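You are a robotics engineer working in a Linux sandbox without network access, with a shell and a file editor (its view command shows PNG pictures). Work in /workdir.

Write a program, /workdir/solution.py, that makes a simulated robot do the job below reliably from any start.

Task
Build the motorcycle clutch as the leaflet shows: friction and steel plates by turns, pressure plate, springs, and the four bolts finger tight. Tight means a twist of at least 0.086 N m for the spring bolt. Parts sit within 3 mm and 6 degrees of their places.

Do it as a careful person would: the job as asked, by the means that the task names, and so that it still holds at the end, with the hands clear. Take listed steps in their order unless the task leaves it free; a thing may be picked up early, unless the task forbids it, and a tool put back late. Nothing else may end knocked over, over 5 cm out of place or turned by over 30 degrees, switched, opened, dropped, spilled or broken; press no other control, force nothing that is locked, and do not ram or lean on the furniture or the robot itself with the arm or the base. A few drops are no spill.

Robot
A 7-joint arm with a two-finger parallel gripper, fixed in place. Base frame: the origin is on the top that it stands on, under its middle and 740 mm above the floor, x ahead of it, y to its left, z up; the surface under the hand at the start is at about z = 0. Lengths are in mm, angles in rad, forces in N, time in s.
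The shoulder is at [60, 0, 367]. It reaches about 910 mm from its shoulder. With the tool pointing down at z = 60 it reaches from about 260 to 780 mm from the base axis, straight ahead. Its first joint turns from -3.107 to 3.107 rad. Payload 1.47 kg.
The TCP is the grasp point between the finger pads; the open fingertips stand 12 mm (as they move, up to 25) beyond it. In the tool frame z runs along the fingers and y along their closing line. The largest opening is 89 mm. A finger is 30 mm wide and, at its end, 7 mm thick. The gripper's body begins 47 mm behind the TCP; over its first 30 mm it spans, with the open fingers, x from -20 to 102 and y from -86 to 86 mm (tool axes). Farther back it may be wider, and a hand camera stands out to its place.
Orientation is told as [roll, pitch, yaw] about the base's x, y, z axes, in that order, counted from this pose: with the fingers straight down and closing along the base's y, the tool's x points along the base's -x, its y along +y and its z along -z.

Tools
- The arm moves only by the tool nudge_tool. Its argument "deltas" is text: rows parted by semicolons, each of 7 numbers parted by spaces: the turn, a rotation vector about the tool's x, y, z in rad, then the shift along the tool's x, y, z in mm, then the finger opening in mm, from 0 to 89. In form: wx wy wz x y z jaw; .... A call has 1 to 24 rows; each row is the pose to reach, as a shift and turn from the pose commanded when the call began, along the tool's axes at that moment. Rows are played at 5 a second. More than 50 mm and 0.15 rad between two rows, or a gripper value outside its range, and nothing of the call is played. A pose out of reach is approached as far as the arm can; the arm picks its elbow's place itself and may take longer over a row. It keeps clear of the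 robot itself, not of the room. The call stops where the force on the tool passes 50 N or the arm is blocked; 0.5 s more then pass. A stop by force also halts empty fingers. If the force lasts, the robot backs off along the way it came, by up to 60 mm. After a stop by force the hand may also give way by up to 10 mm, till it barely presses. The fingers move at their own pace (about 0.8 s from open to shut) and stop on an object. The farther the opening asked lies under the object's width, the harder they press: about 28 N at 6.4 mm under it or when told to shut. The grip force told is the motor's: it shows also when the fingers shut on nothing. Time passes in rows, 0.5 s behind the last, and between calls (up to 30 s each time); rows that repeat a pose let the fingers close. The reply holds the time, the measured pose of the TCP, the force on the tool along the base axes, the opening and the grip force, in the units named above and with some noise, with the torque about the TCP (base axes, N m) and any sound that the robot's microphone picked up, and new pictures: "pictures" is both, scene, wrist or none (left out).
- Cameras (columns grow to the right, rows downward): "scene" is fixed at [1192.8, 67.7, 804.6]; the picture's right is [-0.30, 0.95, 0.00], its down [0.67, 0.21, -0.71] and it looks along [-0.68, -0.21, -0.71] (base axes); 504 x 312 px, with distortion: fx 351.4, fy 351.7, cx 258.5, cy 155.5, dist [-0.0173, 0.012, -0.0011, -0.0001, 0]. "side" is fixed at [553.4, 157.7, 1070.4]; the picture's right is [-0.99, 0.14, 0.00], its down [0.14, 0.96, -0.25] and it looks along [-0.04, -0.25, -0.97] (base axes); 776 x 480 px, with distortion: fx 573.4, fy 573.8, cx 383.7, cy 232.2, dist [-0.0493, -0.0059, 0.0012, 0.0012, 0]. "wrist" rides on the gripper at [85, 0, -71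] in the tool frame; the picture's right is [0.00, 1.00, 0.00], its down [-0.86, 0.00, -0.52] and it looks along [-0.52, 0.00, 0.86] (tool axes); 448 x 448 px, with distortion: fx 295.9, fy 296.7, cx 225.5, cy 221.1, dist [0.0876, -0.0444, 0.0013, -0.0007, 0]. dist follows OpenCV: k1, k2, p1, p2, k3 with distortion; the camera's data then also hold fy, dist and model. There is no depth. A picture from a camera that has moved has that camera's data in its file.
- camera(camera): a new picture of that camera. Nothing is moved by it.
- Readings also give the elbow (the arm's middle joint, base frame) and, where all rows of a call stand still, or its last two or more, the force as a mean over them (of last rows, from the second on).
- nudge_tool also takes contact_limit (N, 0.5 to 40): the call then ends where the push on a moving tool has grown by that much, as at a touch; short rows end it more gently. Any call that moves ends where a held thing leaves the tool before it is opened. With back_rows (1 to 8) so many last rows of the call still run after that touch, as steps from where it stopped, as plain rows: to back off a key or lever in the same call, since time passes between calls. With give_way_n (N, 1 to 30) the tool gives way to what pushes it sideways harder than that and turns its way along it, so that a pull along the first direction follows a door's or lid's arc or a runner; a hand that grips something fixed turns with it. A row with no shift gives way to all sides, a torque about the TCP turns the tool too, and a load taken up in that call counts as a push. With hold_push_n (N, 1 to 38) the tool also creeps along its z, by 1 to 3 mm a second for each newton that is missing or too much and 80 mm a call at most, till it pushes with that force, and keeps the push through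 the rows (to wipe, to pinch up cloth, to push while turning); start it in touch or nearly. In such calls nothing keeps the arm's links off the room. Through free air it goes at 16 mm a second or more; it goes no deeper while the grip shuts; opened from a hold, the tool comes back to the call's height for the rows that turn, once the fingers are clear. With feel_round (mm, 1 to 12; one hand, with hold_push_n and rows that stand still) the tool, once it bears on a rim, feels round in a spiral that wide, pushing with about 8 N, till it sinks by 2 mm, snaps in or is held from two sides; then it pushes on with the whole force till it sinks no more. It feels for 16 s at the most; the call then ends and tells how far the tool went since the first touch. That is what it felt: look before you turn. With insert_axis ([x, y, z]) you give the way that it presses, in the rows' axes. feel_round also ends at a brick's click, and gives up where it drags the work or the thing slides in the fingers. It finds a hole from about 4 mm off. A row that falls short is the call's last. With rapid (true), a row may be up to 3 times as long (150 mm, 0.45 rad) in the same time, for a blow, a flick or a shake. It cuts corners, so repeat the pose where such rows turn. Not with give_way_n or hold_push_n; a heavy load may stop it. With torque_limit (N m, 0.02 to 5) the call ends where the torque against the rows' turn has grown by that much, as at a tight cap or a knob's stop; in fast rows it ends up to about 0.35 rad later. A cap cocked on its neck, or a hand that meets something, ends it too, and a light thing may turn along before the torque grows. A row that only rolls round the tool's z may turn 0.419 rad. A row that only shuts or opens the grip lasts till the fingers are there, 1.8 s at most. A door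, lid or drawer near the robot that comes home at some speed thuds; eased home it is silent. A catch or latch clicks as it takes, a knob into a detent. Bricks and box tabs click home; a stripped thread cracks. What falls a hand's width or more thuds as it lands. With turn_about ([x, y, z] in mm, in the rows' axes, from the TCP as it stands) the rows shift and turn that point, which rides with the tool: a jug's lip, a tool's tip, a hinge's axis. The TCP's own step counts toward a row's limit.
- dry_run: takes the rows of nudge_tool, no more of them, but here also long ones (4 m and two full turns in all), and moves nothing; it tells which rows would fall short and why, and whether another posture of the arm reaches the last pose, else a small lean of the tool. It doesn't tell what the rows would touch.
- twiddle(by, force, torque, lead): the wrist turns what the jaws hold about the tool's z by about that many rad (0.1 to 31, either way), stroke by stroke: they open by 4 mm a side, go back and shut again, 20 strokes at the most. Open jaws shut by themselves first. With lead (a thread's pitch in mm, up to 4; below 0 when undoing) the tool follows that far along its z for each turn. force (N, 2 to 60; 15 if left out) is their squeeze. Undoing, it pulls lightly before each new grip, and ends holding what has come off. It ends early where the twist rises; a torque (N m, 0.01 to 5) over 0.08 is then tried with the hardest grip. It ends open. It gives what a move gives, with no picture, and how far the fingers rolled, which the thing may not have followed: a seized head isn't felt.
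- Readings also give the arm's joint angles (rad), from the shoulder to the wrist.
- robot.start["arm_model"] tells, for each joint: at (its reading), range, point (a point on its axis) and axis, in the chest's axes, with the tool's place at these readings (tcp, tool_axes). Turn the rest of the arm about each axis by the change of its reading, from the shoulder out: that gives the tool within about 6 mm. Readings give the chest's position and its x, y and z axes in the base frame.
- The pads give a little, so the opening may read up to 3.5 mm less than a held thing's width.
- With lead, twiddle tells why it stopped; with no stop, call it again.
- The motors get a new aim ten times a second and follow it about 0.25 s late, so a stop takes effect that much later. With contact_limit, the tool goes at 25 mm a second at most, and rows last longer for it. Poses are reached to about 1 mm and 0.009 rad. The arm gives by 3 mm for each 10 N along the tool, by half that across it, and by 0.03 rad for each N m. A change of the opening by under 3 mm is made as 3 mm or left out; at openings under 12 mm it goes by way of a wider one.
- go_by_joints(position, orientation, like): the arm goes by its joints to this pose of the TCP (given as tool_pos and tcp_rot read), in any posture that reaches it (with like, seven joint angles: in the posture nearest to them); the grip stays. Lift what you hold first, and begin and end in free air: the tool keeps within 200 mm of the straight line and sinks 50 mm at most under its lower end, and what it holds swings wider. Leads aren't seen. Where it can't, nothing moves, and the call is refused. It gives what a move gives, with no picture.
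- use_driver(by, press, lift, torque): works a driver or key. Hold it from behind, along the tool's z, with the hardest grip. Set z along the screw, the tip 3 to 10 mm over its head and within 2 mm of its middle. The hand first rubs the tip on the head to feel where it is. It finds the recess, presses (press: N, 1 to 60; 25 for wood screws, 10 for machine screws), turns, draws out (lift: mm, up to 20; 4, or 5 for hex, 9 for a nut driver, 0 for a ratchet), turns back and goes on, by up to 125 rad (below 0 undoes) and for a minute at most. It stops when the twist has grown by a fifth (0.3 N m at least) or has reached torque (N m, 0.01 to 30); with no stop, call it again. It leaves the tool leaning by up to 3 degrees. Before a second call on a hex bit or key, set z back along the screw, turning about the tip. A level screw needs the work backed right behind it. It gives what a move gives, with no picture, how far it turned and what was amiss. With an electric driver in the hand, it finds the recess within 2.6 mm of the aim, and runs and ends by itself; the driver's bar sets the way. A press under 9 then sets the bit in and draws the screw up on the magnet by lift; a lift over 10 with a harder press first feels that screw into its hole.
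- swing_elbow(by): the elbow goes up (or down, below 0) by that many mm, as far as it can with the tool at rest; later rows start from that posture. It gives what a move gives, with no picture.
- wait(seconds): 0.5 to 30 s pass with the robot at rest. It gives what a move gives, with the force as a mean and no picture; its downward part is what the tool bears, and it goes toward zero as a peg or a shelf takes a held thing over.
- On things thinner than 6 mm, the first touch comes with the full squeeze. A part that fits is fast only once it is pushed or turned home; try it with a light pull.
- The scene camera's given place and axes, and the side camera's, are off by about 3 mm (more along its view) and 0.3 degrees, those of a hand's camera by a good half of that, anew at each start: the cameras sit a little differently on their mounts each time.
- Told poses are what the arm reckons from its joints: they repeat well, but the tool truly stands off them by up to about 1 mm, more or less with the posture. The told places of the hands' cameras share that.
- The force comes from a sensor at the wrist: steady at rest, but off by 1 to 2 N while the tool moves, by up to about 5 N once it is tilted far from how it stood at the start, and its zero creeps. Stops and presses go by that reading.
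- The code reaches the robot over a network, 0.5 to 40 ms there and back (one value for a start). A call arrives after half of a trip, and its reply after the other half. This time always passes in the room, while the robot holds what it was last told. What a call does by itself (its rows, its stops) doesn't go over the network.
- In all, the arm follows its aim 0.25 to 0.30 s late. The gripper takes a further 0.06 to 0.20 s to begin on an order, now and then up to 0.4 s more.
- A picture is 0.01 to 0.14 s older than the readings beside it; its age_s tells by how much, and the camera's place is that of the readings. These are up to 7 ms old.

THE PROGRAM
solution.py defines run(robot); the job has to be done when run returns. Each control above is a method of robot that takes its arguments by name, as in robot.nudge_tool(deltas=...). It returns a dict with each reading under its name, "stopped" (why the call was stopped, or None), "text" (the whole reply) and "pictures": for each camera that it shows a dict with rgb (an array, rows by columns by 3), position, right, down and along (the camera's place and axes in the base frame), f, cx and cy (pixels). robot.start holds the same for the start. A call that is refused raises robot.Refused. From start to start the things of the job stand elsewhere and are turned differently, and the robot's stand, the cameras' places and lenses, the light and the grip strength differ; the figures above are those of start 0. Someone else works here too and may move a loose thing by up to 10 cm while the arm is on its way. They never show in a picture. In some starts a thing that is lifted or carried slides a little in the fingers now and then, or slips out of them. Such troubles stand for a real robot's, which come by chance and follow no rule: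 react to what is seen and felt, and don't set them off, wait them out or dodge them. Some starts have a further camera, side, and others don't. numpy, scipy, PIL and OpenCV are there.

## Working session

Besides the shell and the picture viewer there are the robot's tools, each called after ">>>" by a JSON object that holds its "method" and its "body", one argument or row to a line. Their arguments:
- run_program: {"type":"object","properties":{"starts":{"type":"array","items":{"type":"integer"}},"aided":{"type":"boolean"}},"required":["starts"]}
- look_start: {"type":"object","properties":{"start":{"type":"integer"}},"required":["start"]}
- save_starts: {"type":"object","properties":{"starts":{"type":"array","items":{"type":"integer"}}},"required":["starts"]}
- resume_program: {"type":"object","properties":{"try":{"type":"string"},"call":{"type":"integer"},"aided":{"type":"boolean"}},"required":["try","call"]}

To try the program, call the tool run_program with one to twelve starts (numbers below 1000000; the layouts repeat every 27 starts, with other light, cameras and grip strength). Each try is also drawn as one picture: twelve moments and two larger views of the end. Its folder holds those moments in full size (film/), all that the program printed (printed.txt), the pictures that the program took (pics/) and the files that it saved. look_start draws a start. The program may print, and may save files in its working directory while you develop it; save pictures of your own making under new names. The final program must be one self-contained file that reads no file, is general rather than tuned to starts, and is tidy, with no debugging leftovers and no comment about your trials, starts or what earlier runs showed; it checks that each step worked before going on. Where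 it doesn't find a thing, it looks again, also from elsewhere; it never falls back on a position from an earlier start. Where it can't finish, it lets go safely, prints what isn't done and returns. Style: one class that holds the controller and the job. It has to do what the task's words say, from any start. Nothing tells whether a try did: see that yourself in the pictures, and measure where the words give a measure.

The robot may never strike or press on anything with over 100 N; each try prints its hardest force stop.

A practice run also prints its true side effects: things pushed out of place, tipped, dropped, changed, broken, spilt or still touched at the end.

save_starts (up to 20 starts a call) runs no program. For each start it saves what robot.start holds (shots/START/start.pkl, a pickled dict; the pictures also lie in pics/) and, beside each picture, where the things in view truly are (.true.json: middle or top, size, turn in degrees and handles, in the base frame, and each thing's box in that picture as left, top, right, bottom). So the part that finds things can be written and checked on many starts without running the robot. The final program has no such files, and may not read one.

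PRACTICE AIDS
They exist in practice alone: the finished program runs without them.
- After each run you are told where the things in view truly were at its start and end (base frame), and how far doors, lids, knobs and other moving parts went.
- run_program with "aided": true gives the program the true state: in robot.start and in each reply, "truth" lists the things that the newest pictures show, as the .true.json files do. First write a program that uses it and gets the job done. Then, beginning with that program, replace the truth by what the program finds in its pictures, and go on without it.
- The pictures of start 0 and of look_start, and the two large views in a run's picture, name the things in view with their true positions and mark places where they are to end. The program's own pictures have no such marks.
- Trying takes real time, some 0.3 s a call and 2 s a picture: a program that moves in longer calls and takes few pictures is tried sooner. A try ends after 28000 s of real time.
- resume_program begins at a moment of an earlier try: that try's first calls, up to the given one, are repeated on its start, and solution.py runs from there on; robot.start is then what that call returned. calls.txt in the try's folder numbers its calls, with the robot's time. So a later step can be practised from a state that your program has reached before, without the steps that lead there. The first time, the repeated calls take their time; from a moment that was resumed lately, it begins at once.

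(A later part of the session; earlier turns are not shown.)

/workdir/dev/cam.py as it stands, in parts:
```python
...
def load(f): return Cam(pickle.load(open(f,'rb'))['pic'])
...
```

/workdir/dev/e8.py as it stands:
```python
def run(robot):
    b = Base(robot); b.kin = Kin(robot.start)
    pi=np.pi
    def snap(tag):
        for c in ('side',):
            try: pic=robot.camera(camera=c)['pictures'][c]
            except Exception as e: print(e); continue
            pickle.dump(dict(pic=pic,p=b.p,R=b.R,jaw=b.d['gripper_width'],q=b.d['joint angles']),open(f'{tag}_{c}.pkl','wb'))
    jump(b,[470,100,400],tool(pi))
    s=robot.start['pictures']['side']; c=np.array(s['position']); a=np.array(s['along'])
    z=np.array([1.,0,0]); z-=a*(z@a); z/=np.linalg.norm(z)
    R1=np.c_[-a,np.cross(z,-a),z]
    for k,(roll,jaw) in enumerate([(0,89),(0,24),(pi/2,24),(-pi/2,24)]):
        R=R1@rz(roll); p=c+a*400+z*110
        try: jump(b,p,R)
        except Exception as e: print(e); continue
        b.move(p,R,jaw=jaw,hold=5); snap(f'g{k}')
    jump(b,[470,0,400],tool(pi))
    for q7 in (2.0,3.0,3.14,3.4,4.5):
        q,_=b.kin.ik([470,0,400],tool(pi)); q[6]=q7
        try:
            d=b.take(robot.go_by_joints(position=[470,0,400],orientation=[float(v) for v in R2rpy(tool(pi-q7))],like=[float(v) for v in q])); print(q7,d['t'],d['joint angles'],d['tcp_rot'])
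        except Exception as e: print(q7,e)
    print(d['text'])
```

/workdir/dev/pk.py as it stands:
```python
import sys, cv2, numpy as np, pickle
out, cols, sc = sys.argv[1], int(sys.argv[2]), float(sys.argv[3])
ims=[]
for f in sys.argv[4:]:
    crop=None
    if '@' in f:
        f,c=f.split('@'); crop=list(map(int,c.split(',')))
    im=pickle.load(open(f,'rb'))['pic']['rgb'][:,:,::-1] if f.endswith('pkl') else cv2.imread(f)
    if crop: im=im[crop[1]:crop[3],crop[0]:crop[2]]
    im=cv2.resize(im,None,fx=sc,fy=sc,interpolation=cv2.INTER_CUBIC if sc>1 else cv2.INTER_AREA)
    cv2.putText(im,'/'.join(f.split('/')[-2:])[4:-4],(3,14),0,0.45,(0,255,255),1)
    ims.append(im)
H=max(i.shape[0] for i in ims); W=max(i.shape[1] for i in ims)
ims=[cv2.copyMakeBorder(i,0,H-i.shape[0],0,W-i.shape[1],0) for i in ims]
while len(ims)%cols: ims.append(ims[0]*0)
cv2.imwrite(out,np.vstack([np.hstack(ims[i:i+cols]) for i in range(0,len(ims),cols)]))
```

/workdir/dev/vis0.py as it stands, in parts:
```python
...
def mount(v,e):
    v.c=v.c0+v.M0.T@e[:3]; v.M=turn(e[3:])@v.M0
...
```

View /workdir/v/m.png

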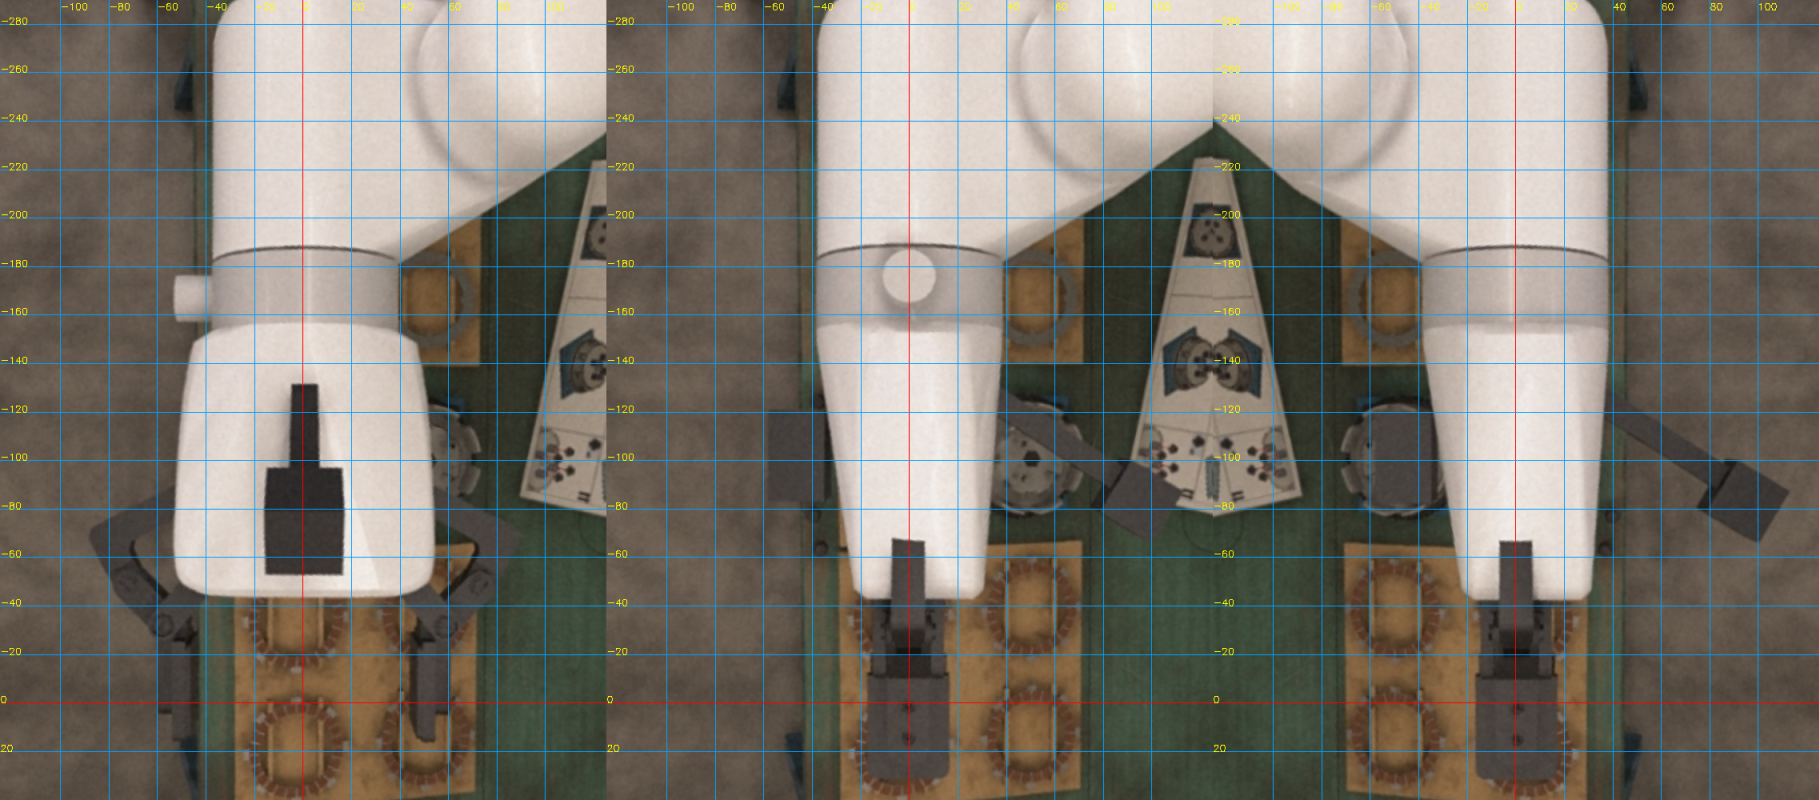

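```bash
cd /workdir; mkdir -p src; cat > src/a_geometry.py <<'EOF'
"""Builds a motorcycle clutch: plates by turns, pressure plate, springs and bolts.

Lengths are in mm and angles in rad. A pose is a 4 x 4 matrix. A thing has a kind and a
pose; its kind gives the edges by which it is seen and the solids that the hand avoids.
"""
from functools import lru_cache
from itertools import product
from types import SimpleNamespace as Record

import cv2
import numpy as np
from numpy import pi
from numpy.linalg import inv, norm
from scipy.optimize import least_squares
from scipy.spatial.transform import Rotation

X, Y, Z = np.eye(3)


# ---------------------------------------------------------------- geometry

def frame(shift=(0, 0, 0), turn=(0, 0, 0)):
    pose = np.eye(4)
    pose[:3, :3] = cv2.Rodrigues(np.array(turn, float))[0]
    pose[:3, 3] = shift
    return pose


def spin(turn):
    return frame(turn=turn)


def carry(pose, points):
    return np.asarray(points, float) @ pose[:3, :3].T + pose[:3, 3]


def offset(start, end):
    """Shift and turn from one pose to another, along the axes of the first."""
    step = inv(start) @ end
    return np.r_[step[:3, 3], Rotation.from_matrix(step[:3, :3]).as_rotvec()]


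def moved(pose, step):
    return pose @ frame(step[:3], step[3:])


def tilt(pose):
    """Angle between a pose's z and the vertical, whichever end is up."""
    return np.arccos(min(1.0, abs(pose[2, 2])))


def heading(vector):
    return np.arctan2(vector[1], vector[0])


def tube(inner, outer, low, high, x=0, y=0):
    return [x, y, 0, 0, inner or -1e3, outer, low, high]


def box(x0, x1, y0, y1, low, high):
    return [(x0 + x1) / 2, (y0 + y1) / 2, abs(x1 - x0) / 2, abs(y1 - y0) / 2, -1e3, 0, low, high]


def distance(points, thing):
    """Signed distance of each point from a thing's solids."""
    local = carry(inv(thing.pose), points)[..., None, :]
    x, y, half_x, half_y, inner, outer, low, high = thing.kind.solids.T

    def join(a, b):
        return np.hypot(np.maximum(a, 0), np.maximum(b, 0)) + np.minimum(np.maximum(a, b), 0)

    radius = join(abs(local[..., 0] - x) - half_x, abs(local[..., 1] - y) - half_y)
    return join(np.maximum(radius - outer, inner - radius),
                np.maximum(local[..., 2] - high, low - local[..., 2])).min(-1)


# An edge is a row of points, each with its direction and a flag: seen only as an outline.

def arc(radius, z, count, span=(0, 2 * pi), x=0, outline=0):
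    a = span[0] + (span[1] - span[0]) * (np.arange(count) + 0.5) / count
    return np.c_[x + radius * np.cos(a), radius * np.sin(a), 0 * a + z,
                 -np.sin(a), np.cos(a), 0 * a, 0 * a + outline]


def line(start, end, count, outline=0):
    way = np.subtract(end, start)
    points = start + (np.arange(count)[:, None] + 0.5) / count * way
    return np.c_[points, np.tile([*way / norm(way), outline], (count, 1))]


def around(count, *edges, first=0):
    edges = np.vstack(edges)
    turns = [spin(Z * (first + 2 * pi * k / count)) for k in range(count)]
    return np.vstack([np.c_[carry(t, edges[:, :3]), carry(t, edges[:, 3:6]), edges[:, 6]]
                      for t in turns])


def both_sides(start, end, count):
    edge = line(start, end, count)
    return np.vstack([edge, edge * [1, -1, 1, 1, -1, 1, 1]])


def kind(name, solids, *edges, order=1, layer='grey'):
    """A kind of thing; order is the number of turns about its z in which it looks the same."""
    return Record(name=name, solids=np.array(solids, float), order=order, layer=layer,
                  edges=np.vstack(edges) if edges else None)


def thing(of_kind, pose):
    return Record(kind=of_kind, pose=pose, quality=0.0)


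# ---------------------------------------------------------------- the parts

POST_TOP = 96
POSTS = [27 * np.array([np.cos(a), np.sin(a), 0]) for a in pi / 4 + pi / 2 * np.arange(4)]

BASKET = kind(
    'basket',
    [box(-70, 70, -70, 70, 0, 8), tube(0, 77, 0, 40), tube(58, 64.5, 0, 75), tube(0, 41, 0, 70)]
    + [tube(0, 5.2, 0, POST_TOP, *post[:2]) for post in POSTS],
    around(8, arc(64.5, 75, 6, (0.19, 0.6)), arc(61, 75, 6, (0.19, 0.6)),
           both_sides([61, 9.7, 75], [63, 9.7, 75], 1)),
    around(4, arc(3.5, POST_TOP, 10, x=27), first=pi / 4),
    around(6, line([9.5, -4.4, 70.3], [9.5, 4.4, 70.3], 4)), order=2)
FRICTION = kind(
    'friction plate', [tube(44.4, 56.3, -1.5, 1.5)],
    arc(44.4, 1.5, 64),
    around(8, arc(56.3, 1.5, 6, (0.16, 0.625)), line([62.7, -5, 1.2], [62.7, 5, 1.2], 3),
           both_sides([58, 6, 1.2], [62, 6, 1.2], 2)), order=8)
STEEL = kind(
    'steel plate', [tube(42.5, 56.3, -1, 1)],
    arc(56.3, 1, 64),
    around(8, arc(42.5, 1, 6, (0.14, 0.645)), line([39.2, -2.7, 1], [39.2, 2.7, 1], 3),
           both_sides([39.7, 3.5, 1], [41.7, 3.5, 1], 2)), order=8)
PRESSURE = kind(
    'pressure plate', [tube(0, 56, -9.5, 0), tube(0, 10.4, 0, 13.5)],
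    arc(56, 0, 64), arc(10.4, 13.5, 16), around(4, arc(6, 0, 12, x=27), first=pi / 4), order=4)
SPRING = kind(
    'spring', [tube(0, 8.6, -11, 11)],
    around(24, line([8.6, 0, -10], [8.6, 0, 10], 7, outline=1)),
    arc(8.2, 10.8, 24, outline=1), arc(8.2, -10.8, 24, outline=1), layer='blue')
BOLT = kind(
    'bolt', [tube(0, 3, -11, 0), tube(0, 9.5, 0, 2), tube(0, 6.5, 2, 11)],
    around(6, line([6.5, -3, 11], [6.5, 3, 11], 3), line([6.5, 3.75, 3], [6.5, 3.75, 10], 3)),
    arc(9.5, 2, 24), arc(9.5, 0, 24, outline=1), arc(3, -11, 8, outline=1),
    around(12, line([3, 0, -10], [3, 0, -1], 4, outline=1)), order=6)


# ---------------------------------------------------------------- the hand

CAMERA = np.array([85, 0, -71])
GAZE = np.array([-0.519, 0, 0.855])


def fingertip(opening):
    """How far the fingertips stand beyond the TCP."""
    return np.interp(opening, [0, 12, 30, 50, 70, 89], [25.1, 26, 25.9, 23.7, 19.7, 13.1])


def finger_boxes(opening):
    tip, gap = fingertip(opening), opening / 2
    return [(-half, half, side * (gap + inner), side * (gap + outer), tip - back, tip - front)
            for half, inner, outer, back, front in
            [(15, 0, 7, 13, 0), (15, 0, 12.5, 38, 13), (15, 2, 24, 58, 38), (7, 12, 44, 90, 48)]
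            for side in (1, -1)]


@lru_cache(None)
def hand_points(opening):
    """Points on the surface of the fingers, the gripper's body, its camera and the wrist."""
    body = [(-24, 32, -54, 54, -150, -45), (30, 85, -6, 6, -128, -88),
            (76, 112, -15, 15, -100, -64), (-39, 39, -39, 39, -290, -120)]
    points = []
    for limits, pitch in zip(finger_boxes(opening) + body, [4, 4, 7, 7, 11, 11, 15, 15, 15, 20, 12, 30]):
        axes = [np.linspace(a, b, int(abs(b - a) / pitch) + 2) for a, b in np.reshape(limits, (3, 2))]
        points += [p for p in product(*axes) if any(v in (a[0], a[-1]) for v, a in zip(p, axes))]
    return np.array(points)
EOF
cat > src/b_vision.py <<'EOF'


# ---------------------------------------------------------------- pictures

def project(view, points):
    local = (np.asarray(points, float) - view.pose[:3, 3]) @ view.pose[:3, :3]
    depth = np.maximum(local[..., 2], 1)
    x, y = np.clip(local[..., 0] / depth, -1.2, 1.2), np.clip(local[..., 1] / depth, -1.2, 1.2)
    k1, k2, p1, p2, k3 = view.lens
    r2 = x * x + y * y
    gain = 1 + r2 * (k1 + r2 * (k2 + r2 * k3))
    return np.stack([x * gain + 2 * p1 * x * y + p2 * (r2 + 2 * x * x),
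                     y * gain + 2 * p2 * x * y + p1 * (r2 + 2 * y * y)], -1) * view.focal + view.centre


def sample(image, pixels):
    flat = np.float32(pixels).reshape(-1, pixels.shape[-2], 2)
    values = cv2.remap(image, flat, None, cv2.INTER_LINEAR)
    return values.reshape(pixels.shape[:-1] + image.shape[2:])


def blur(image, width):
    return cv2.GaussianBlur(image, (0, 0), width)


def disc(radius):
    return cv2.getStructuringElement(cv2.MORPH_ELLIPSE, (2 * radius + 1,) * 2)


def edge_field(image):
    """Each pixel's edge direction as a doubled angle, of length near 1 on any clear edge."""
    dx, dy = (cv2.Sobel(image, -1, *order, scale=1 / 8).reshape(*image.shape[:2], -1)
              for order in ((1, 0), (0, 1)))
    strength = (dx * dx + dy * dy).sum(2) + FAINT ** 2
    return np.dstack([(dx * dx - dy * dy).sum(2), 2 * (dx * dy).sum(2)]) / strength[..., None]


FAINT = 4.0


def make_view(picture, hand, opening, mount, white):
    """A picture with its camera, and with a mask of what the fingers leave in sight."""
    left, _, right = np.linalg.svd(np.c_[picture['right'], picture['down'], picture['along']])
    told = frame(picture['position'])
    told[:3, :3] = left @ right
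    rgb = blur(np.float32(picture['rgb'] / white), 0.7)
    blue = np.clip((rgb[..., 2] - 1.35 * rgb[..., 1]) / (rgb[..., 2] + 10) * 500, 0, 100)
    view = Record(told=told, pose=moved(told, mount), hand=hand, rgb=rgb,
                  focal=np.array([picture['f'], picture.get('fy', picture['f'])]),
                  centre=np.array([picture['cx'], picture['cy']]),
                  lens=picture.get('dist', np.zeros(5)),
                  layers={'grey': 14 * np.sqrt(rgb),
                          'blue': blur(cv2.morphologyEx(blue, cv2.MORPH_CLOSE, disc(3)), 0.7)})
    view.fields = {name: blur(edge_field(image), 1.0) for name, image in view.layers.items()}
    free = np.ones(rgb.shape[:2], np.uint8)
    for limits in finger_boxes(opening):
        corners = project(view, carry(hand, list(product(*np.reshape(limits, (3, 2))))))
        cv2.fillConvexPoly(free, cv2.convexHull(np.int32(corners.round())), 0)
    view.free = np.float32(cv2.erode(free, disc(3), borderValue=0))
    return view


def in_sight(view, points, others=()):
    """Which points are in the picture, hidden neither by the fingers nor by other things."""
    seen = sample(view.free, project(view, points)) > 0.99
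    if len(others):
        rays = points[:, None] + towards(view, points)[:, None] * np.arange(3, 130, 3.0)[:, None]
        for other in others:
            seen &= distance(rays, other).min(1) > 0
    return seen


def towards(view, points):
    way = view.pose[:3, 3] - points
    return way / norm(way, axis=-1, keepdims=True)


def visible_edges(part, view, others):
    edges = part.kind.edges
    points = carry(part.pose, edges[:, :3])
    steps = np.array([-9, -6, -4, -2.5, -1.2, 1.2, 2.5, 4, 6, 9, 12, 16])
    inside = distance(points[:, None] + towards(view, points)[:, None] * steps[:, None], part) < -0.12
    hidden = (inside & ((steps > 0) | (edges[:, 6:] > 0))).any(1)
    return edges[~hidden & in_sight(view, points, others)]


def edge_pixels(view, pose, edges):
    """Where edge points fall in a picture, and the normals there, for one pose or a stack."""
    turn, shift = np.swapaxes(pose[..., :3, :3], -1, -2), pose[..., None, :3, 3]
    pixels = project(view, edges[:, :3] @ turn + shift)
    along = project(view, (edges[:, :3] + 0.2 * edges[:, 3:6]) @ turn + shift) - pixels
    return pixels, along[..., ::-1] * [1, -1] / (norm(along, axis=-1, keepdims=True) + 1e-9)


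def agreement(field, pixels, normals):
    x, y = normals[..., 0], normals[..., 1]
    values = sample(field, pixels)
    return values[..., 0] * (x * x - y * y) + values[..., 1] * 2 * x * y


def nearest_edges(image, pixels, normals, reach):
    """Looks along each normal for an edge; gives its place and a weight."""
    steps = np.arange(-reach - 1, reach + 1.01, 0.5)
    across = pixels[:, None] + normals[:, None] * steps[:, None]
    along = (normals[:, ::-1] * [1, -1])[:, None]
    profile = sum(sample(image, across + k * along) for k in (-1, 0, 1)) / 3
    profile = profile.reshape(len(pixels), len(steps), -1)
    slope, steps = norm(profile[:, 2:] - profile[:, :-2], axis=2), steps[2:-2]
    before, at, after = slope[:, :-2], slope[:, 1:-1], slope[:, 2:]
    peaks = (at >= before) * (at > after) * at
    best = np.arange(len(pixels)), np.argmax(peaks * np.exp(-(steps / reach) ** 2), axis=1)
    between = 0.25 * (before - after)[best] / np.minimum((before - 2 * at + after)[best], -1e-6)
    shift = steps[best[1]] + np.clip(between, -0.5, 0.5)
    return pixels + normals * shift[:, None], np.clip((peaks[best] - 2) / 8, 0, 1)


def sightings(part, views, others):
    found = [(view, visible_edges(part, view, others)) for view in views]
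    return [(view, edges) for view, edges in found if len(edges) >= 10]


def quality(part, seen, poses):
    """How well the pictures bear out each pose: 0 for clutter, near 1 for a clear match."""
    total = sum(agreement(view.fields[part.kind.layer], *edge_pixels(view, poses, edges)).sum(-1)
                for view, edges in seen)
    return total / (sum(len(edges) for _, edges in seen) + 10)


def refine(part, views, slack, others=(), mount=None):
    """Fits a pose to the edges near it. With a mount, the camera's mount is fitted in place too."""
    start, step = part.pose, np.zeros(6 if mount is None else 12)
    slack = np.r_[slack, [3] * 3, [0.006] * 3][:len(step)]
    part = thing(part.kind, start)
    if mount is not None:
        step[6:] = mount / slack[6:]

    def adopt(values):
        part.pose = moved(start, (values * slack)[:6])
        if mount is not None:
            mount[:] = (values * slack)[6:]
            for view in views:
                view.pose = moved(view.told, mount)

    def misfit(values):
        adopt(values)
        return np.concatenate([values] + [
            weights * ((project(view, carry(part.pose, points)) - targets) * normals).sum(1)
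            for view, points, targets, normals, weights in matches])

    seen = sightings(part, views, others)
    for reach in (3, 2, 1.5, 1.5) if seen else ():
        matches = []
        for view, edges in seen:
            pixels, normals = edge_pixels(view, part.pose, edges)
            targets, weights = nearest_edges(view.layers[part.kind.layer], pixels, normals, reach)
            matches.append((view, edges[:, :3], targets, normals, weights))
        step = least_squares(misfit, step, loss='cauchy', f_scale=0.6, max_nfev=6).x
        adopt(step)
    part.quality = quality(part, seen, part.pose)
    return part


def search(part, views, slack, others=(), count=400):
    """The pose within about slack of the given one that the pictures bear out best."""
    seen, chance = sightings(part, views, others), np.random.default_rng(0)
    if not seen:
        return thing(part.kind, part.pose)
    steps = np.zeros((1, 6))
    for spread in (1, 0.4, 0.2, 0.1):
        noise = chance.uniform(-spread, spread, (count, 6)) * slack
        steps = np.vstack([steps, steps[np.arange(count) % len(steps)] + noise])
        poses = np.tile(np.eye(4), (len(steps), 1, 1))
        poses[:, :3, :3], poses[:, :3, 3] = Rotation.from_rotvec(steps[:, 3:]).as_matrix(), steps[:, :3]
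        scores = quality(part, seen, part.pose @ poses)
        best = np.argsort(-scores)[:12]
        steps = steps[best]
    found = thing(part.kind, moved(part.pose, steps[0]))
    found.quality = scores[best[0]]
    return found
EOF
cat > dev/lib.py <<'EOF'
import glob, pickle, json, os, time
src=''.join(open(f).read() for f in sorted(glob.glob('/workdir/src/*.py')))
exec(compile(src,'src','exec'))
np.set_printoptions(precision=2,suppress=True,linewidth=170)
def pose_of(d):
    T=np.eye(4); T[:3,:3]=d['R']; T[:3,3]=d['p']; return T
def old_view(f,mount=np.zeros(6),white=np.ones(3)):
    d=pickle.load(open(f,'rb')); v=make_view(d['pic'],pose_of(d),d.get('jaw',89),mount,white); v.d=d; return v
def draw(view,parts,size=None,sc=3,others=(),layer=None):
    im=np.clip(view.rgb if layer is None else np.dstack([view.layers[layer]*2.5]*3),0,255).astype(np.uint8)
    im=(im*(0.6+0.4*view.free[...,None])).astype(np.uint8)
    im=cv2.resize(im,None,fx=sc,fy=sc,interpolation=cv2.INTER_CUBIC)
    for p in parts:
        e=visible_edges(p,view,others)
        if len(e):
            for u in edge_pixels(view,p.pose,e)[0]: cv2.circle(im,tuple(np.round((u+.5)*sc-.5).astype(int)),1 if sc>1.5 else 0,(255,0,0),-1)
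    if size:
        c=project(view,parts[0].pose[:3,3]+(70*Z if parts[0].kind is BASKET else 0))*sc
        im=cv2.getRectSubPix(im,(int(size*sc),int(size*sc)),tuple(np.clip(c,0,447*sc).tolist()))
    return im
def label(im,t):
    cv2.putText(im,t,(3,14),0,0.45,(255,255,0),1); return im
def sheet(ims,cols,out='v/m.png'):
    H=max(i.shape[0] for i in ims); W=max(i.shape[1] for i in ims)
    ims=[cv2.copyMakeBorder(i,0,H-i.shape[0],0,W-i.shape[1],0) for i in ims]
    while len(ims)%cols: ims.append(ims[0]*0)
    cv2.imwrite(out,np.vstack([np.hstack(ims[i:i+cols]) for i in range(0,len(ims),cols)])[:,:,::-1])
def truth(s):
    T={}
    for f in glob.glob(f'/workdir/shots/{s%27}/pics/*.true.json'):
        for t in json.load(open(f))['things']: T[(t['name'],tuple(t['centre']))]=t
    return list(T.values())
STARTS=[1,3,4,5,8,10,13,17,20,22,23,26]
EOF
cat > dev/t1.py <<'EOF'
exec(open('dev/lib.py').read())
for s in STARTS:
    v=old_view(f'runs/009_start{s}/cal0.pkl'); B=v.d['B']
    pts=lambda P: np.median(sample(v.rgb,project(v,np.array(P)+B)),axis=0)
    print(s,'hub',pts(arc(17,70,30)[:,:3]),'nut',pts(arc(3,70,30)[:,:3]),end=' ')
    v=old_view(f'runs/009_start{s}/rack.pkl'); r=np.log(v.rgb[...,2]+5)-np.log(v.rgb[...,1]+5)
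    m=r>0.35; print('spring',np.median(v.rgb[m],axis=0),np.median(r[m]).round(2))
EOF
python3 dev/t1.py
```

```text
1 hub [193.46 180.17 163.62] nut [85.39 76.3  70.02] spring [ 63.51  92.89 147.  ] 0.45
3 hub [173.61 155.03 133.98] nut [74.55 63.31 54.75] spring [ 46.97  64.71 102.56] 0.41
4 hub [155.06 152.47 144.7 ] nut [64.85 61.76 59.35] spring [ 37.56  61.36 100.57] 0.48
5 hub [159.42 154.15 138.67] nut [67.33 62.9  56.61] spring [ 45.07  68.69 108.03] 0.43
8 hub [145.62 140.38 129.29] nut [62.1  57.21 52.85] spring [ 39.86  62.01 100.68] 0.46
10 hub [193.08 180.44 160.78] nut [83.51 75.34 66.76] spring [ 48.32  71.42 111.76] 0.42
13 hub [204.32 181.26 153.52] nut [86.36 73.99 61.22] spring [ 46.51  67.65 106.86] 0.41
17 hub [190.19 172.14 151.08] nut [82.55 71.7  62.83] spring [ 46.29  67.64 105.31] 0.42
20 hub [199.18 169.97 145.42] nut [88.96 72.85 62.49] spring [ 51.31  67.65 105.39] 0.41
22 hub [173.06 162.41 141.76] nut [73.3  66.38 57.34] spring [ 42.01  64.19 100.11] 0.41
23 hub [166.9  149.57 129.56] nut [69.61 59.34 50.96] spring [ 46.25  67.76 106.02] 0.41
26 hub [209.15 183.64 163.47] nut [90.24 76.47 68.81] spring [ 50.02  68.52 111.16] 0.45
```

```bash
cd /workdir; cat > src/c_detect.py <<'EOF'


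# ---------------------------------------------------------------- finding things

def from_above(view, z, pitch):
    """A grid of points on the plane at height z, and the pixel that shows each."""
    eye, gaze = view.pose[:3, 3], view.pose[:3, 2]
    depth = min((z - eye[2]) / min(gaze[2], -0.3), 700)
    steps = np.arange(-depth, depth, pitch)
    x, y = np.meshgrid(*((eye + gaze * depth)[:2, None] + steps))
    grid = np.dstack([x, y, 0 * x + z])
    return grid, project(view, grid)


def peaks(score, grid, least, radius, most):
    tops = (score > least) & (score >= cv2.dilate(score, np.ones((2 * radius + 1,) * 2)))
    return grid[tops][np.argsort(-score[tops])[:most]]


def round_spots(view, z, radii, most=10, pitch=1.5):
    """Middles of what looks like circles with these radii."""
    grid, pixels = from_above(view, z, pitch)
    field = edge_field(sample(view.layers['grey'], pixels)) * sample(view.free, pixels)[..., None]
    x, y = np.meshgrid(*[np.arange(-50, 51) * pitch] * 2)
    weight = sum(np.exp(-((np.hypot(x, y) - radius) / 2) ** 2) for radius in radii)
    weight, angle = weight / weight.sum(), 2 * np.arctan2(y, x)
    score = (cv2.filter2D(field[..., 0], -1, weight * np.cos(angle))
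             + cv2.filter2D(field[..., 1], -1, weight * np.sin(angle)))
    return peaks(score, grid, 0.15, 8, most)


def best_of(parts):
    return max(parts, key=lambda part: part.quality, default=None)


def find_basket(view):
    """The likeliest basket in a picture, taken to stand on the bench."""
    found = []
    for spot in round_spots(view, 72, (10, 41, 63), most=6):
        start = thing(BASKET, frame(spot * [1, 1, 0]))
        start = search(start, [view], [3, 3, 0, 0, 0, pi / 8])
        found += [refine(thing(BASKET, start.pose @ spin(Z * k * pi / 4)), [view], [2, 2, 0, 0, 0, 0.05])
                  for k in range(4)]
    return best_of(found)
EOF
cat > dev/t2.py <<'EOF'
exec(open('dev/lib.py').read())
ims=[]; out={}
for s in STARTS:
    v=old_view(f'runs/009_start{s}/first.pkl'); t=time.time(); b=find_basket(v)
    print(s,b.pose[:3,3],v.d['B'],np.degrees([heading(b.pose[:3,0]),v.d['a']]),round(b.quality,2),round(time.time()-t,1),end=' | ')
    ims.append(label(draw(v,[b],110,3),str(s)))
    for k in (0,2):
        v=old_view(f'runs/009_start{s}/cal{k}.pkl'); b=find_basket(v); print(b.pose[:2,3],np.degrees(heading(b.pose[:3,0])).round(1),round(b.quality,2),end=' | ')
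    print()
sheet(ims,4)
EOF
python3 dev/t2.py
```

```text
1 [ 475.89 -286.07    0.  ] [ 476.04 -287.69   -0.  ] [134.9 495. ] 0.55 0.8 | [ 474.49 -285.94] 135.6 0.57 | [ 474.59 -286.56] 135.4 0.57 | 
3 [512.62  17.84   0.  ] [510.  17.   0.] [  0.31 360.  ] 0.58 0.8 | [511.62  18.87] -0.3 0.56 | [510.85  17.5 ] -0.0 0.49 | 
4 [511.83 113.64   0.  ] [510. 117.   0.] [  0.01 360.  ] 0.58 0.9 | [510.74 114.79] -0.4 0.57 | [510.49 114.97] -0.1 0.53 | 
5 [ 441.77 -206.91    0.  ] [ 444.46 -206.81    0.  ] [135.13 315.  ] 0.54 0.9 | [ 442.43 -205.84] 135.1 0.69 | [ 442.29 -205.91] 135.0 0.64 | 
8 [538.64 135.63   0.  ] [540. 133.  -0.] [ -0.33 180.  ] 0.52 0.9 | [538.55 134.93] 89.9 0.48 | [537.3  134.89] -0.3 0.46 | 
10 [ 442.96 -208.93    0.  ] [ 443.46 -207.31    0.  ] [134.77 315.  ] 0.55 0.8 | [ 442.45 -208.2 ] 135.0 0.68 | [ 441.97 -208.13] 135.0 0.63 | 
13 [509.28 122.41   0.  ] [510. 117.   0.] [  0.46 360.  ] 0.61 0.8 | [508.87 120.72] 0.4 0.67 | [508.99 119.68] 0.8 0.61 | 
17 [ 443.46 -134.14    0.  ] [ 443.46 -136.31    0.  ] [135.26 315.  ] 0.55 0.9 | [ 444.45 -134.71] 134.9 0.66 | [ 443.88 -134.98] 135.0 0.6 | 
20 [ 479.98 -101.38    0.  ] [ 478.46 -101.31    0.  ] [134.72 315.  ] 0.58 0.9 | [ 478.75 -102.26] 134.9 0.72 | [ 478.4  -102.44] 135.2 0.63 | 
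22 [512.17  20.9    0.  ] [510.  17.   0.] [ -0.26 360.  ] 0.6 0.9 | [511.66  15.9 ] -0.6 0.72 | [511.51  15.34] -0.5 0.62 | 
23 [512.24 117.23   0.  ] [510. 117.   0.] [  0.15 360.  ] 0.58 0.9 | [510.22 116.62] -0.3 0.49 | [510.95 117.65] 0.5 0.44 | 
26 [512.81 115.67   0.  ] [510. 117.   0.] [  0.33 360.  ] 0.56 0.8 | [511.72 116.45] -0.1 0.53 | [512.18 115.36] -1.2 0.44 | 
```

```bash
cd /workdir; cat >> src/c_detect.py <<'EOF'


def calibrate(basket, views):
    """Fits the basket and the wrist camera's true mount to views from all round."""
    points = BASKET.edges[::6, :3]
    slack = [6, 6, 0, 0, 0, 0.02]
    pixels = [project(view, carry(refine(search(basket, [view], slack), [view], slack).pose, points))
              for view in views]

    def misfit(values):
        for view in views:
            view.pose = moved(view.told, values[2:] * MOUNT_SLACK)
        world = carry(basket.pose, points + [*values[:2], 0])
        return np.concatenate([values[2:] * 3] + [(project(view, world) - seen).ravel()
                                                  for view, seen in zip(views, pixels)])

    values = least_squares(misfit, np.zeros(8), loss='soft_l1').x
    basket, mount = thing(BASKET, basket.pose @ frame([*values[:2], 0])), values[2:] * MOUNT_SLACK
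    for _ in range(2):
        basket = refine(basket, views, [2, 2, 0.1, 0, 0, 0.02], mount=mount)
    return basket, mount
EOF
python3 - <<'EOF'
import re
s=open('/workdir/src/b_vision.py').read()
s=s.replace("slack = np.r_[slack, [3] * 3, [0.006] * 3][:len(step)]","slack = np.r_[slack, MOUNT_SLACK][:len(step)]")
s=s.replace("\n\nFAINT = 4.0\n\n\ndef make_view","\n\ndef make_view")
s=s.replace("# ---------------------------------------------------------------- pictures\n","# ---------------------------------------------------------------- pictures\n\nFAINT = 4.0\nMOUNT_SLACK = np.array([2, 2, 2, 0.005, 0.005, 0.005])\n\n")
open('/workdir/src/b_vision.py','w').write(s)
EOF
cat >> dev/lib.py <<'EOF'
def residuals(part,views,groups,others=(),reach=2):
    """mean signed residual (mm, along the in-plane outward normal of the edge) per group"""
    out={}
    for v in views:
        e=visible_edges(part,v,others)
        if len(e)<5: continue
        px,n=edge_pixels(v,part.pose,e); q,w=nearest_edges(v.layers[part.kind.layer],px,n,reach)
        r=((q-px)*n).sum(1)
        for name,(sel,dirn) in groups.items():
            k=sel(e)&(w>.5); d=dirn(e)
            g=((project(v,carry(part.pose,e[:,:3]+d*.1))-px)*n).sum(1)*10
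            k&=abs(g)>0.6*abs(g).max()
            out.setdefault(name,[]).extend((r[k]/g[k]).tolist())
    return out
rad=lambda e: e[:,:3]*[1,1,0]/norm(e[:,:2],axis=1,keepdims=True)
rr=lambda e: norm(e[:,:2],axis=1)
def report(R):
    for k,v in R.items():
        if len(v): print('%-10s n=%4d q25 %.2f med %.2f q75 %.2f'%(k,len(v),*np.percentile(v,[25,50,75])))
EOF
cat > dev/t3.py <<'EOF'
exec(open('dev/lib.py').read())
ims=[]; out={}; RES={}
def prad(e):
    c=np.sign(e[:,:3])*[19.09,19.09,0]; d=(e[:,:3]-c)*[1,1,0]; return d/norm(d,axis=1,keepdims=True)
def side(e):
    a=np.arctan2(e[:,1],e[:,0]); d=(a+pi/8)%(pi/4)-pi/8; return np.c_[-np.sin(a),np.cos(a),0*a]*np.sign(d)[:,None]
isarc=lambda e: abs((rad(e)*e[:,3:6]).sum(1))<.3
G={'wall out':(lambda e:(rr(e)>64)&isarc(e),rad),'wall in':(lambda e:(rr(e)>59)&(rr(e)<62)&isarc(e),rad),'slot':(lambda e:(rr(e)>59)&~isarc(e),side),'bore':(lambda e:e[:,2]>90,prad),'nut':(lambda e:rr(e)<13,rad)}
for s in STARTS:
    V=[old_view(f'runs/009_start{s}/cal{k}.pkl') for k in range(6)]; t=time.time()
    b=find_basket(V[0]); b,m=calibrate(b,V)
    hub=np.median(sample(V[0].rgb,project(V[0],carry(b.pose,arc(17,70,30)[:,:3]))),axis=0)
    print(s,b.pose[:3,3],np.degrees(heading(b.pose[:3,0])).round(2),round(b.quality,2),m[:3],np.degrees(m[3:]),round(time.time()-t,1),
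          np.array([norm(refine(b,[v],[2,2,0,0,0,.01]).pose[:3,3]-b.pose[:3,3]) for v in V]))
    out[s]=(b.pose,m,hub/hub[1])
    for k,v in residuals(b,V,G).items(): RES.setdefault(k,[]).extend(v)
    if s in (8,26): ims+=[draw(V[k],[b],250,2.2) for k in (0,1,4)]
report(RES); sheet(ims,3); pickle.dump(out,open('dev/cal.pkl','wb'))
EOF
python3 dev/t3.py
```

```text
1 [ 475.52 -287.1    -2.02] 135.15 0.69 [-0.43 -1.79 -1.62] [-0.28  0.11 -0.08] 1.4 [0.08 0.09 0.13 0.03 0.24 0.21]
3 [509.52  15.8    0.02] 4.92 0.63 [ 0.68  1.74 -2.19] [-0.12  0.19 -5.21] 1.4 [0.98 0.14 0.05 0.04 0.13 0.08]
4 [510.16 116.05  -1.07] 0.24 0.69 [-1.16  0.2  -3.5 ] [-0.18 -0.08 -0.18] 1.3 [0.05 0.1  0.37 0.08 0.22 0.06]
5 [ 443.55 -206.43   -1.5 ] 135.0 0.7 [-0.14 -2.11 -0.21] [-0.15  0.    0.05] 1.4 [0.06 0.17 0.13 0.01 0.15 0.16]
8 [539.61 132.66  -0.02] 90.3 0.52 [ 1.73  0.54 -2.43] [0.63 0.22 0.02] 1.5 [0.59 0.39 0.2  0.2  0.32 0.15]
10 [ 443.16 -207.43   -1.09] 135.31 0.71 [-1.17 -0.9  -1.64] [-0.15 -0.02 -0.11] 1.5 [0.11 0.13 0.2  0.05 0.22 0.07]
13 [509.43 117.49  -2.19] 0.81 0.7 [ 0.4  -0.6  -0.33] [-0.2   0.63 -0.24] 1.5 [0.14 0.07 0.06 0.09 0.29 0.23]
17 [ 443.59 -136.17   -2.12] 135.34 0.72 [ 0.61 -1.16 -0.72] [-0.33  0.24 -0.33] 1.5 [0.11 0.23 0.08 0.06 0.07 0.22]
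20 [ 478.78 -100.97   -0.  ] 135.08 0.7 [-1.81  0.07 -1.07] [-0.08  0.13 -0.02] 1.5 [0.04 0.1  0.19 0.14 0.15 0.07]
22 [511.92  15.61  -0.02] -0.79 0.68 [-1.42 -1.15  0.1 ] [-0.19  0.38  0.07] 1.5 [0.02 0.12 0.15 0.25 0.53 0.12]
23 [510.52 116.95  -1.43] 1.13 0.7 [ 0.6  -0.14 -4.42] [-0.27  0.03 -0.91] 1.5 [0.13 0.19 0.23 0.15 0.15 0.04]
26 [510.96 116.28   0.02] 4.69 0.65 [-1.88  0.84 -5.3 ] [ 0.02  0.09 -5.09] 1.5 [0.68 0.13 0.05 0.03 0.22 0.04]
wall out   n=2788 q25 -0.15 med 0.01 q75 0.16
wall in    n=2753 q25 -0.36 med -0.13 q75 0.04
slot       n=1028 q25 0.19 med 0.40 q75 0.63
bore       n=2692 q25 -0.61 med -0.06 q75 0.47
nut        n=1706 q25 -0.65 med -0.28 q75 0.35
```

```bash
cd /workdir; python3 - <<'EOF'
s=open('/workdir/src/b_vision.py').read()
a=s.index("def refine("); b=s.index("def search(")
s=s[:a]+'''def solve(misfit, values, scale, rounds):
    """Robust least squares, with a unit spring that draws each value to zero."""
    unit = np.eye(len(values))
    for _ in range(rounds):
        errors = misfit(values)
        slopes = np.array([misfit(values + 1e-3 * axis) - errors for axis in unit]) * 1e3
        weighted = slopes / (1 + (errors / scale) ** 2)
        values = values - np.linalg.solve(weighted @ slopes.T + unit, weighted @ errors + values)
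    return values


def match_edges(part, seen, reach):
    matches = []
    for view, edges in seen:
        pixels, normals = edge_pixels(view, part.pose, edges)
        targets, weights = nearest_edges(view.layers[part.kind.layer], pixels, normals, reach)
        matches.append((view, edges[:, :3], targets, normals * weights[:, None]))
    return matches


def edge_errors(pose, matches):
    return np.concatenate([((project(view, carry(pose, points)) - targets) * normals).sum(1)
                           for view, points, targets, normals in matches])


def refine(part, views, slack, others=()):
    """Fits a pose to the edges near it; slack is the doubt in each of its shifts and turns."""
    start, step = part.pose, np.zeros(6)
    seen = sightings(part, views, others)
    part = thing(part.kind, start)
    for reach in (3, 2, 1.5, 1.5) if seen else ():
        matches = match_edges(part, seen, reach)
        step = solve(lambda v: edge_errors(moved(start, v * slack), matches), step, 0.6, 3)
        part.pose = moved(start, step * slack)
    part.quality = quality(part, seen, part.pose)
    return part


'''+s[b:]
s=s.replace("MOUNT_SLACK = np.array([2, 2, 2, 0.005, 0.005, 0.005])","MOUNT_SLACK = np.array([0.5, 0.5, 0.7, 0.001, 0.001, 0.001])")
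open('/workdir/src/b_vision.py','w').write(s)
s=open('/workdir/src/c_detect.py').read()
s=s[:s.index("def calibrate")]+'''def calibrate(basket, views):
    """Fits the basket and the wrist camera's true mount to views from all round."""
    slack = np.array([6, 6, 0.1, 0, 0, 0.02])
    fits = [refine(search(basket, [view], slack), [view], slack) for view in views]

    def adopt(values):
        for view in views:
            view.pose = moved(view.told, values[6:] * MOUNT_SLACK)
        return moved(basket.pose, values[:6] * slack)

    values = np.zeros(12)
    for reach in (2, 2, 2, 1.5, 1.5):
        matches = [match for fit, view in zip(fits, views)
                   for match in match_edges(fit, sightings(fit, [view], ()), reach)]
        values = solve(lambda v: edge_errors(adopt(v), matches), values, reach / 3, 5)
        fits = [thing(BASKET, adopt(values))] * len(views)
    return refine(fits[0], views, slack), values[6:] * MOUNT_SLACK
'''
open('/workdir/src/c_detect.py','w').write(s)
s=open('/workdir/src/a_geometry.py').read()
s=s.replace("from scipy.optimize import least_squares\n","")
open('/workdir/src/a_geometry.py','w').write(s)
EOF
python3 dev/t3.py | cut -c1-110
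cat > dev/t4.py <<'EOF'
exec(open('dev/lib.py').read())
from scipy.optimize import least_squares
from scipy.sparse import lil_matrix
cal=pickle.load(open('dev/cal.pkl','rb'))
names='Ro Ri zw gap rp zp rin nut zn rout zo'.split(); d0=np.array([64.5,61,75,9.7,27,96,3.5,9.5,70.3,4.8,96])
def model(d):
    Ro,Ri,zw,gap,rp,zp,rin,nut,zn,rout,zo=d
    return np.vstack([around(8, arc(Ro, zw, 6, (0.19, 0.6)), arc(Ri, zw, 6, (0.19, 0.6)), both_sides([61, gap, zw], [63, gap, zw], 1)),
      around(4, arc(rin, zp, 10, x=rp), first=pi / 4), around(6, line([nut, -4.4, zn], [nut, 4.4, zn], 4))])
S=[s for s in STARTS if s!=8]
V={s:[old_view(f'runs/009_start{s}/{n}.pkl') for n in ['cal%d'%k for k in range(6)]+['first','rack','board0']] for s in S}
x=np.r_[d0,np.concatenate([np.r_[0,0,0,cal[s][1]] for s in S])]; n=len(d0)
def setup(x,i):
    s=S[i]; y=x[n+9*i:n+9*i+9]
    for v in V[s]: v.pose=moved(v.told,y[3:])
    P=moved(cal[s][0],[y[0],y[1],0,0,0,y[2]]); P[2,3]=0; return P,y
for reach in (2.5,2,1.5,1.5):
    BASKET.edges=model(x[:n]); M=[]
    for i,s in enumerate(S):
        P,y=setup(x,i); m=[]
        for v in V[s]:
            k=in_sight(v,carry(P,BASKET.edges[:,:3]))
            if k.sum()<30: continue
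            px,nn=edge_pixels(v,P,BASKET.edges[k]); q,w=nearest_edges(v.layers['grey'],px,nn,reach); m.append((v,k,q,nn*w[:,None]))
        M.append(m)
    def f(x):
        E=model(x[:n])[:,:3]; r=[]
        for i,m in enumerate(M):
            P,y=setup(x,i); W=carry(P,E)
            for v,k,q,nn in m:
                e=((project(v,W[k])-q)*nn).sum(1); r.append(np.sign(e)*np.sqrt(np.log1p((e/.5)**2))*.5)
            r.append(y[3:]/MOUNT_SLACK*.7)
        return np.concatenate(r+[(x[:n]-d0)/5])
    x=least_squares(f,x,x_scale='jac',max_nfev=6).x
    print(dict(zip(names,x[:n].round(2).tolist())))
Y=x[n:].reshape(-1,9); print(np.c_[Y[:,3:6],np.degrees(Y[:,6:]),[np.degrees(heading(setup(x,i)[0][:3,0])) for i in range(len(S))]])
EOF
time python3 dev/t4.py
```

```text
1 [ 475.43 -287.04   -0.18] 135.02 0.68 [-0.07 -0.08 -3.37] [-0.03  0.01 -0.  ] 0.8 [0.43 0.09 0.12 0.16 0.3  
3 [509.31  15.77  -0.08] 0.13 0.57 [ 1.4   1.56 -0.34] [-0.03  0.05 -0.01] 0.8 [0.29 0.01 0.16 0.15 0.4  0.09]
4 [510.27 116.11  -0.16] -0.04 0.65 [-1.18  0.46 -1.88] [ 0.03 -0.05  0.01] 1.0 [0.34 0.17 0.06 0.09 0.06 0.26
5 [ 443.48 -206.38   -0.1 ] 135.05 0.69 [-0.14 -0.86 -1.57] [ 0.03 -0.    0.  ] 0.9 [0.27 0.2  0.13 0.12 0.02 
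8 [539.63 132.72  -0.07] 0.48 0.55 [ 1.98 -1.23 -1.73] [ 0.13  0.08 -0.01] 0.9 [0.48 0.17 0.32 0.17 0.03 0.13]
10 [ 443.1  -207.42   -0.12] 135.15 0.7 [-1.07  0.05 -2.55] [-0.01 -0.04 -0.  ] 0.9 [0.3  0.07 0.19 0.06 0.13 
13 [509.32 117.43  -0.19] 0.49 0.69 [ 2.05  0.81 -2.19] [-0.04  0.17  0.  ] 1.0 [0.78 0.12 0.2  0.13 0.1  0.23
17 [ 443.46 -136.18   -0.17] 134.96 0.71 [ 1.17  0.67 -2.55] [-0.06  0.08 -0.  ] 1.0 [0.51 0.04 0.1  0.1  0.35
20 [ 478.77 -100.98   -0.02] 135.05 0.7 [-1.27  0.23 -1.08] [-0.03 -0.01  0.  ] 1.1 [0.1  0.13 0.21 0.08 0.16 
22 [511.9   15.59   0.04] -0.49 0.68 [-0.21 -0.5  -0.12] [-0.02  0.06  0.  ] 1.0 [0.32 0.16 0.24 0.21 0.64 0.1
23 [510.35 116.92  -0.1 ] 0.24 0.6 [ 0.53  0.34 -1.82] [ 0.03  0.02 -0.  ] 1.0 [0.36 0.02 0.05 0.18 0.35 0.11]
26 [510.76 116.19  -0.11] -0.8 0.57 [-0.61  0.01 -2.49] [ 0.02 -0.04 -0.  ] 1.0 [0.59 0.27 0.08 0.47 0.06 0.04
wall out   n=2594 q25 -0.28 med -0.01 q75 0.15
wall in    n=2729 q25 -0.41 med -0.13 q75 0.07
slot       n= 954 q25 0.06 med 0.38 q75 0.64
bore       n=2719 q25 -0.64 med -0.17 q75 0.35
nut        n=1710 q25 -0.72 med -0.31 q75 0.27
{'Ro': 63.85, 'Ri': 60.24, 'zw': 73.9, 'gap': 10.03, 'rp': 26.99, 'zp': 96.55, 'rin': 3.2, 'nut': 9.15, 'zn': 71.22, 'rout': 4.8, 'zo': 96.0}
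{'Ro': 63.62, 'Ri': 59.98, 'zw': 73.74, 'gap': 10.07, 'rp': 27.03, 'zp': 97.28, 'rin': 3.0, 'nut': 9.13, 'zn': 71.37, 'rout': 4.8, 'zo': 96.0}
{'Ro': 63.61, 'Ri': 59.96, 'zw': 73.75, 'gap': 10.08, 'rp': 27.03, 'zp': 97.3, 'rin': 3.02, 'nut': 9.13, 'zn': 71.39, 'rout': 4.8, 'zo': 96.0}
{'Ro': 63.61, 'Ri': 59.96, 'zw': 73.76, 'gap': 10.08, 'rp': 27.03, 'zp': 97.31, 'rin': 3.02, 'nut': 9.13, 'zn': 71.39, 'rout': 4.8, 'zo': 96.0}
[[ -0.5   -0.     0.34   0.07   0.13   0.07 135.  ]
 [  1.15   2.47  -0.55  -0.08   0.2    0.27  -0.16]
 [ -1.15   0.76  -0.43  -0.07  -0.07  -0.05  -0.15]
 [ -0.38  -1.21   2.26   0.01   0.06  -0.04 135.08]
 [ -1.29  -0.31   1.31  -0.03   0.02   0.05 134.96]
 [  1.47   0.75   1.53   0.     0.32   0.29   0.07]
 [  0.73   0.52   1.15  -0.03   0.2   -0.06 134.97]
 [ -1.85  -0.44   2.86  -0.14   0.14   0.01 134.94]
 [ -0.57  -0.88   3.73  -0.04   0.15  -0.08  -0.46]
 [  0.46   0.73  -1.78  -0.15   0.07   0.08   0.01]
 [ -1.47   1.05  -3.43  -0.     0.16   0.02  -0.01]]
real	0m30.347s
user	0m34.265s
sys	0m1.208s
```

```bash
cd /workdir; python3 - <<'EOF'
s=open('/workdir/src/a_geometry.py').read()
s=s.replace("POST_TOP = 96","POST_TOP = 97")
s=s.replace("""    around(8, arc(64.5, 75, 6, (0.19, 0.6)), arc(61, 75, 6, (0.19, 0.6)),
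           both_sides([61, 9.7, 75], [63, 9.7, 75], 1)),
    around(4, arc(3.5, POST_TOP, 10, x=27), first=pi / 4),
    around(6, line([9.5, -4.4, 70.3], [9.5, 4.4, 70.3], 4)), order=2)""","""    around(8, arc(63.6, 73.7, 6, (0.19, 0.6)), arc(60, 73.7, 6, (0.19, 0.6)),
           both_sides([60, 10.1, 73.7], [62, 10.1, 73.7], 1)),
    around(4, arc(3, POST_TOP + 0.2, 10, x=27), first=pi / 4),
    around(6, line([9.1, -4.2, 71.3], [9.1, 4.2, 71.3], 4)), order=2)""")
s=s.replace("tube(58, 64.5, 0, 75), tube(0, 41, 0, 70)","tube(57.5, 63.6, 0, 73.7), tube(0, 41, 0, 70)")
open('/workdir/src/a_geometry.py','w').write(s)
s=open('/workdir/src/b_vision.py').read()
s=s.replace("[0.5, 0.5, 0.7, 0.001, 0.001, 0.001]","[1.1, 1.1, 2, 0.0018, 0.0018, 0.0018]")
open('/workdir/src/b_vision.py','w').write(s)
EOF
sed -i 's/rr(e)>64)/rr(e)>63)/; s/(rr(e)<62)/(rr(e)<61)/' dev/t3.py; python3 dev/t3.py | cut -c1-130
python3 dev/pk.py v/m2.png 3 3 runs/009_start4/jaw{24,0}.pkl@140,230,310,380 runs/009_start4/jaw50.pkl@110,230,340,380 runs/009_start13/jaw{24,0}.pkl@140,230,310,380 runs/009_start13/jaw89.pkl@10,250,180,400
```

```text
1 [ 475.44 -287.11   -0.04] 135.08 0.76 [-0.39 -0.24  0.42] [ 0.01  0.1  -0.01] 1.1 [0.09 0.06 0.03 0.08 0.31 0.11]
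3 [509.44  15.77   0.08] 0.1 0.75 [ 1.15  2.19 -0.51] [-0.16  0.2  -0.  ] 1.1 [0.19 0.09 0.08 0.05 0.14 0.12]
4 [510.17 116.1    0.01] -0.2 0.77 [-1.26  0.87 -0.42] [-0.03 -0.05 -0.01] 1.1 [0.06 0.14 0.17 0.13 0.09 0.03]
5 [ 443.55 -206.39   -0.01] 134.98 0.78 [-0.24 -1.31  2.32] [-0.01  0.02  0.04] 1.1 [0.04 0.13 0.09 0.08 0.02 0.18]
8 [539.81 132.67   0.02] -0.16 0.74 [ 2.16 -0.13 -2.02] [ 0.14  0.09 -0.03] 1.0 [0.1  0.17 0.18 0.14 0.13 0.12]
10 [ 443.17 -207.4     0.02] 135.01 0.78 [-1.21 -0.19  1.3 ] [ 0.01 -0.   -0.01] 1.1 [0.05 0.1  0.05 0.01 0.07 0.11]
13 [509.34 117.51  -0.1 ] 0.35 0.77 [1.29 0.63 1.61] [-0.01  0.37  0.03] 1.1 [0.5  0.1  0.1  0.12 0.04 0.19]
17 [ 443.49 -136.13   -0.07] 134.91 0.78 [0.72 0.47 1.25] [-0.03  0.2  -0.  ] 1.1 [0.2  0.09 0.04 0.11 0.34 0.26]
20 [ 478.82 -100.93    0.16] 134.91 0.78 [-1.68 -0.21  2.78] [-0.07  0.09  0.01] 1.1 [0.26 0.1  0.11 0.18 0.2  0.16]
22 [511.89  15.68   0.13] -0.53 0.75 [-0.61 -1.26  3.88] [-0.16  0.16 -0.  ] 1.1 [0.33 0.11 0.19 0.25 0.49 0.32]
23 [510.45 116.94  -0.04] 0.1 0.77 [ 0.42  1.04 -1.88] [-0.05  0.08  0.01] 1.2 [0.08 0.06 0.06 0.04 0.2  0.21]
26 [510.9  116.26   0.02] 0.01 0.77 [-1.33  1.18 -3.47] [ 0.04  0.12 -0.  ] 1.2 [0.22 0.14 0.07 0.06 0.1  0.08]
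wall out   n=2965 q25 -0.08 med 0.01 q75 0.11
wall in    n=2749 q25 -0.12 med -0.02 q75 0.07
slot       n=1076 q25 -0.25 med -0.09 q75 0.02
bore       n=2874 q25 -0.17 med 0.03 q75 0.23
nut        n=1725 q25 -0.09 med 0.03 q75 0.16
```

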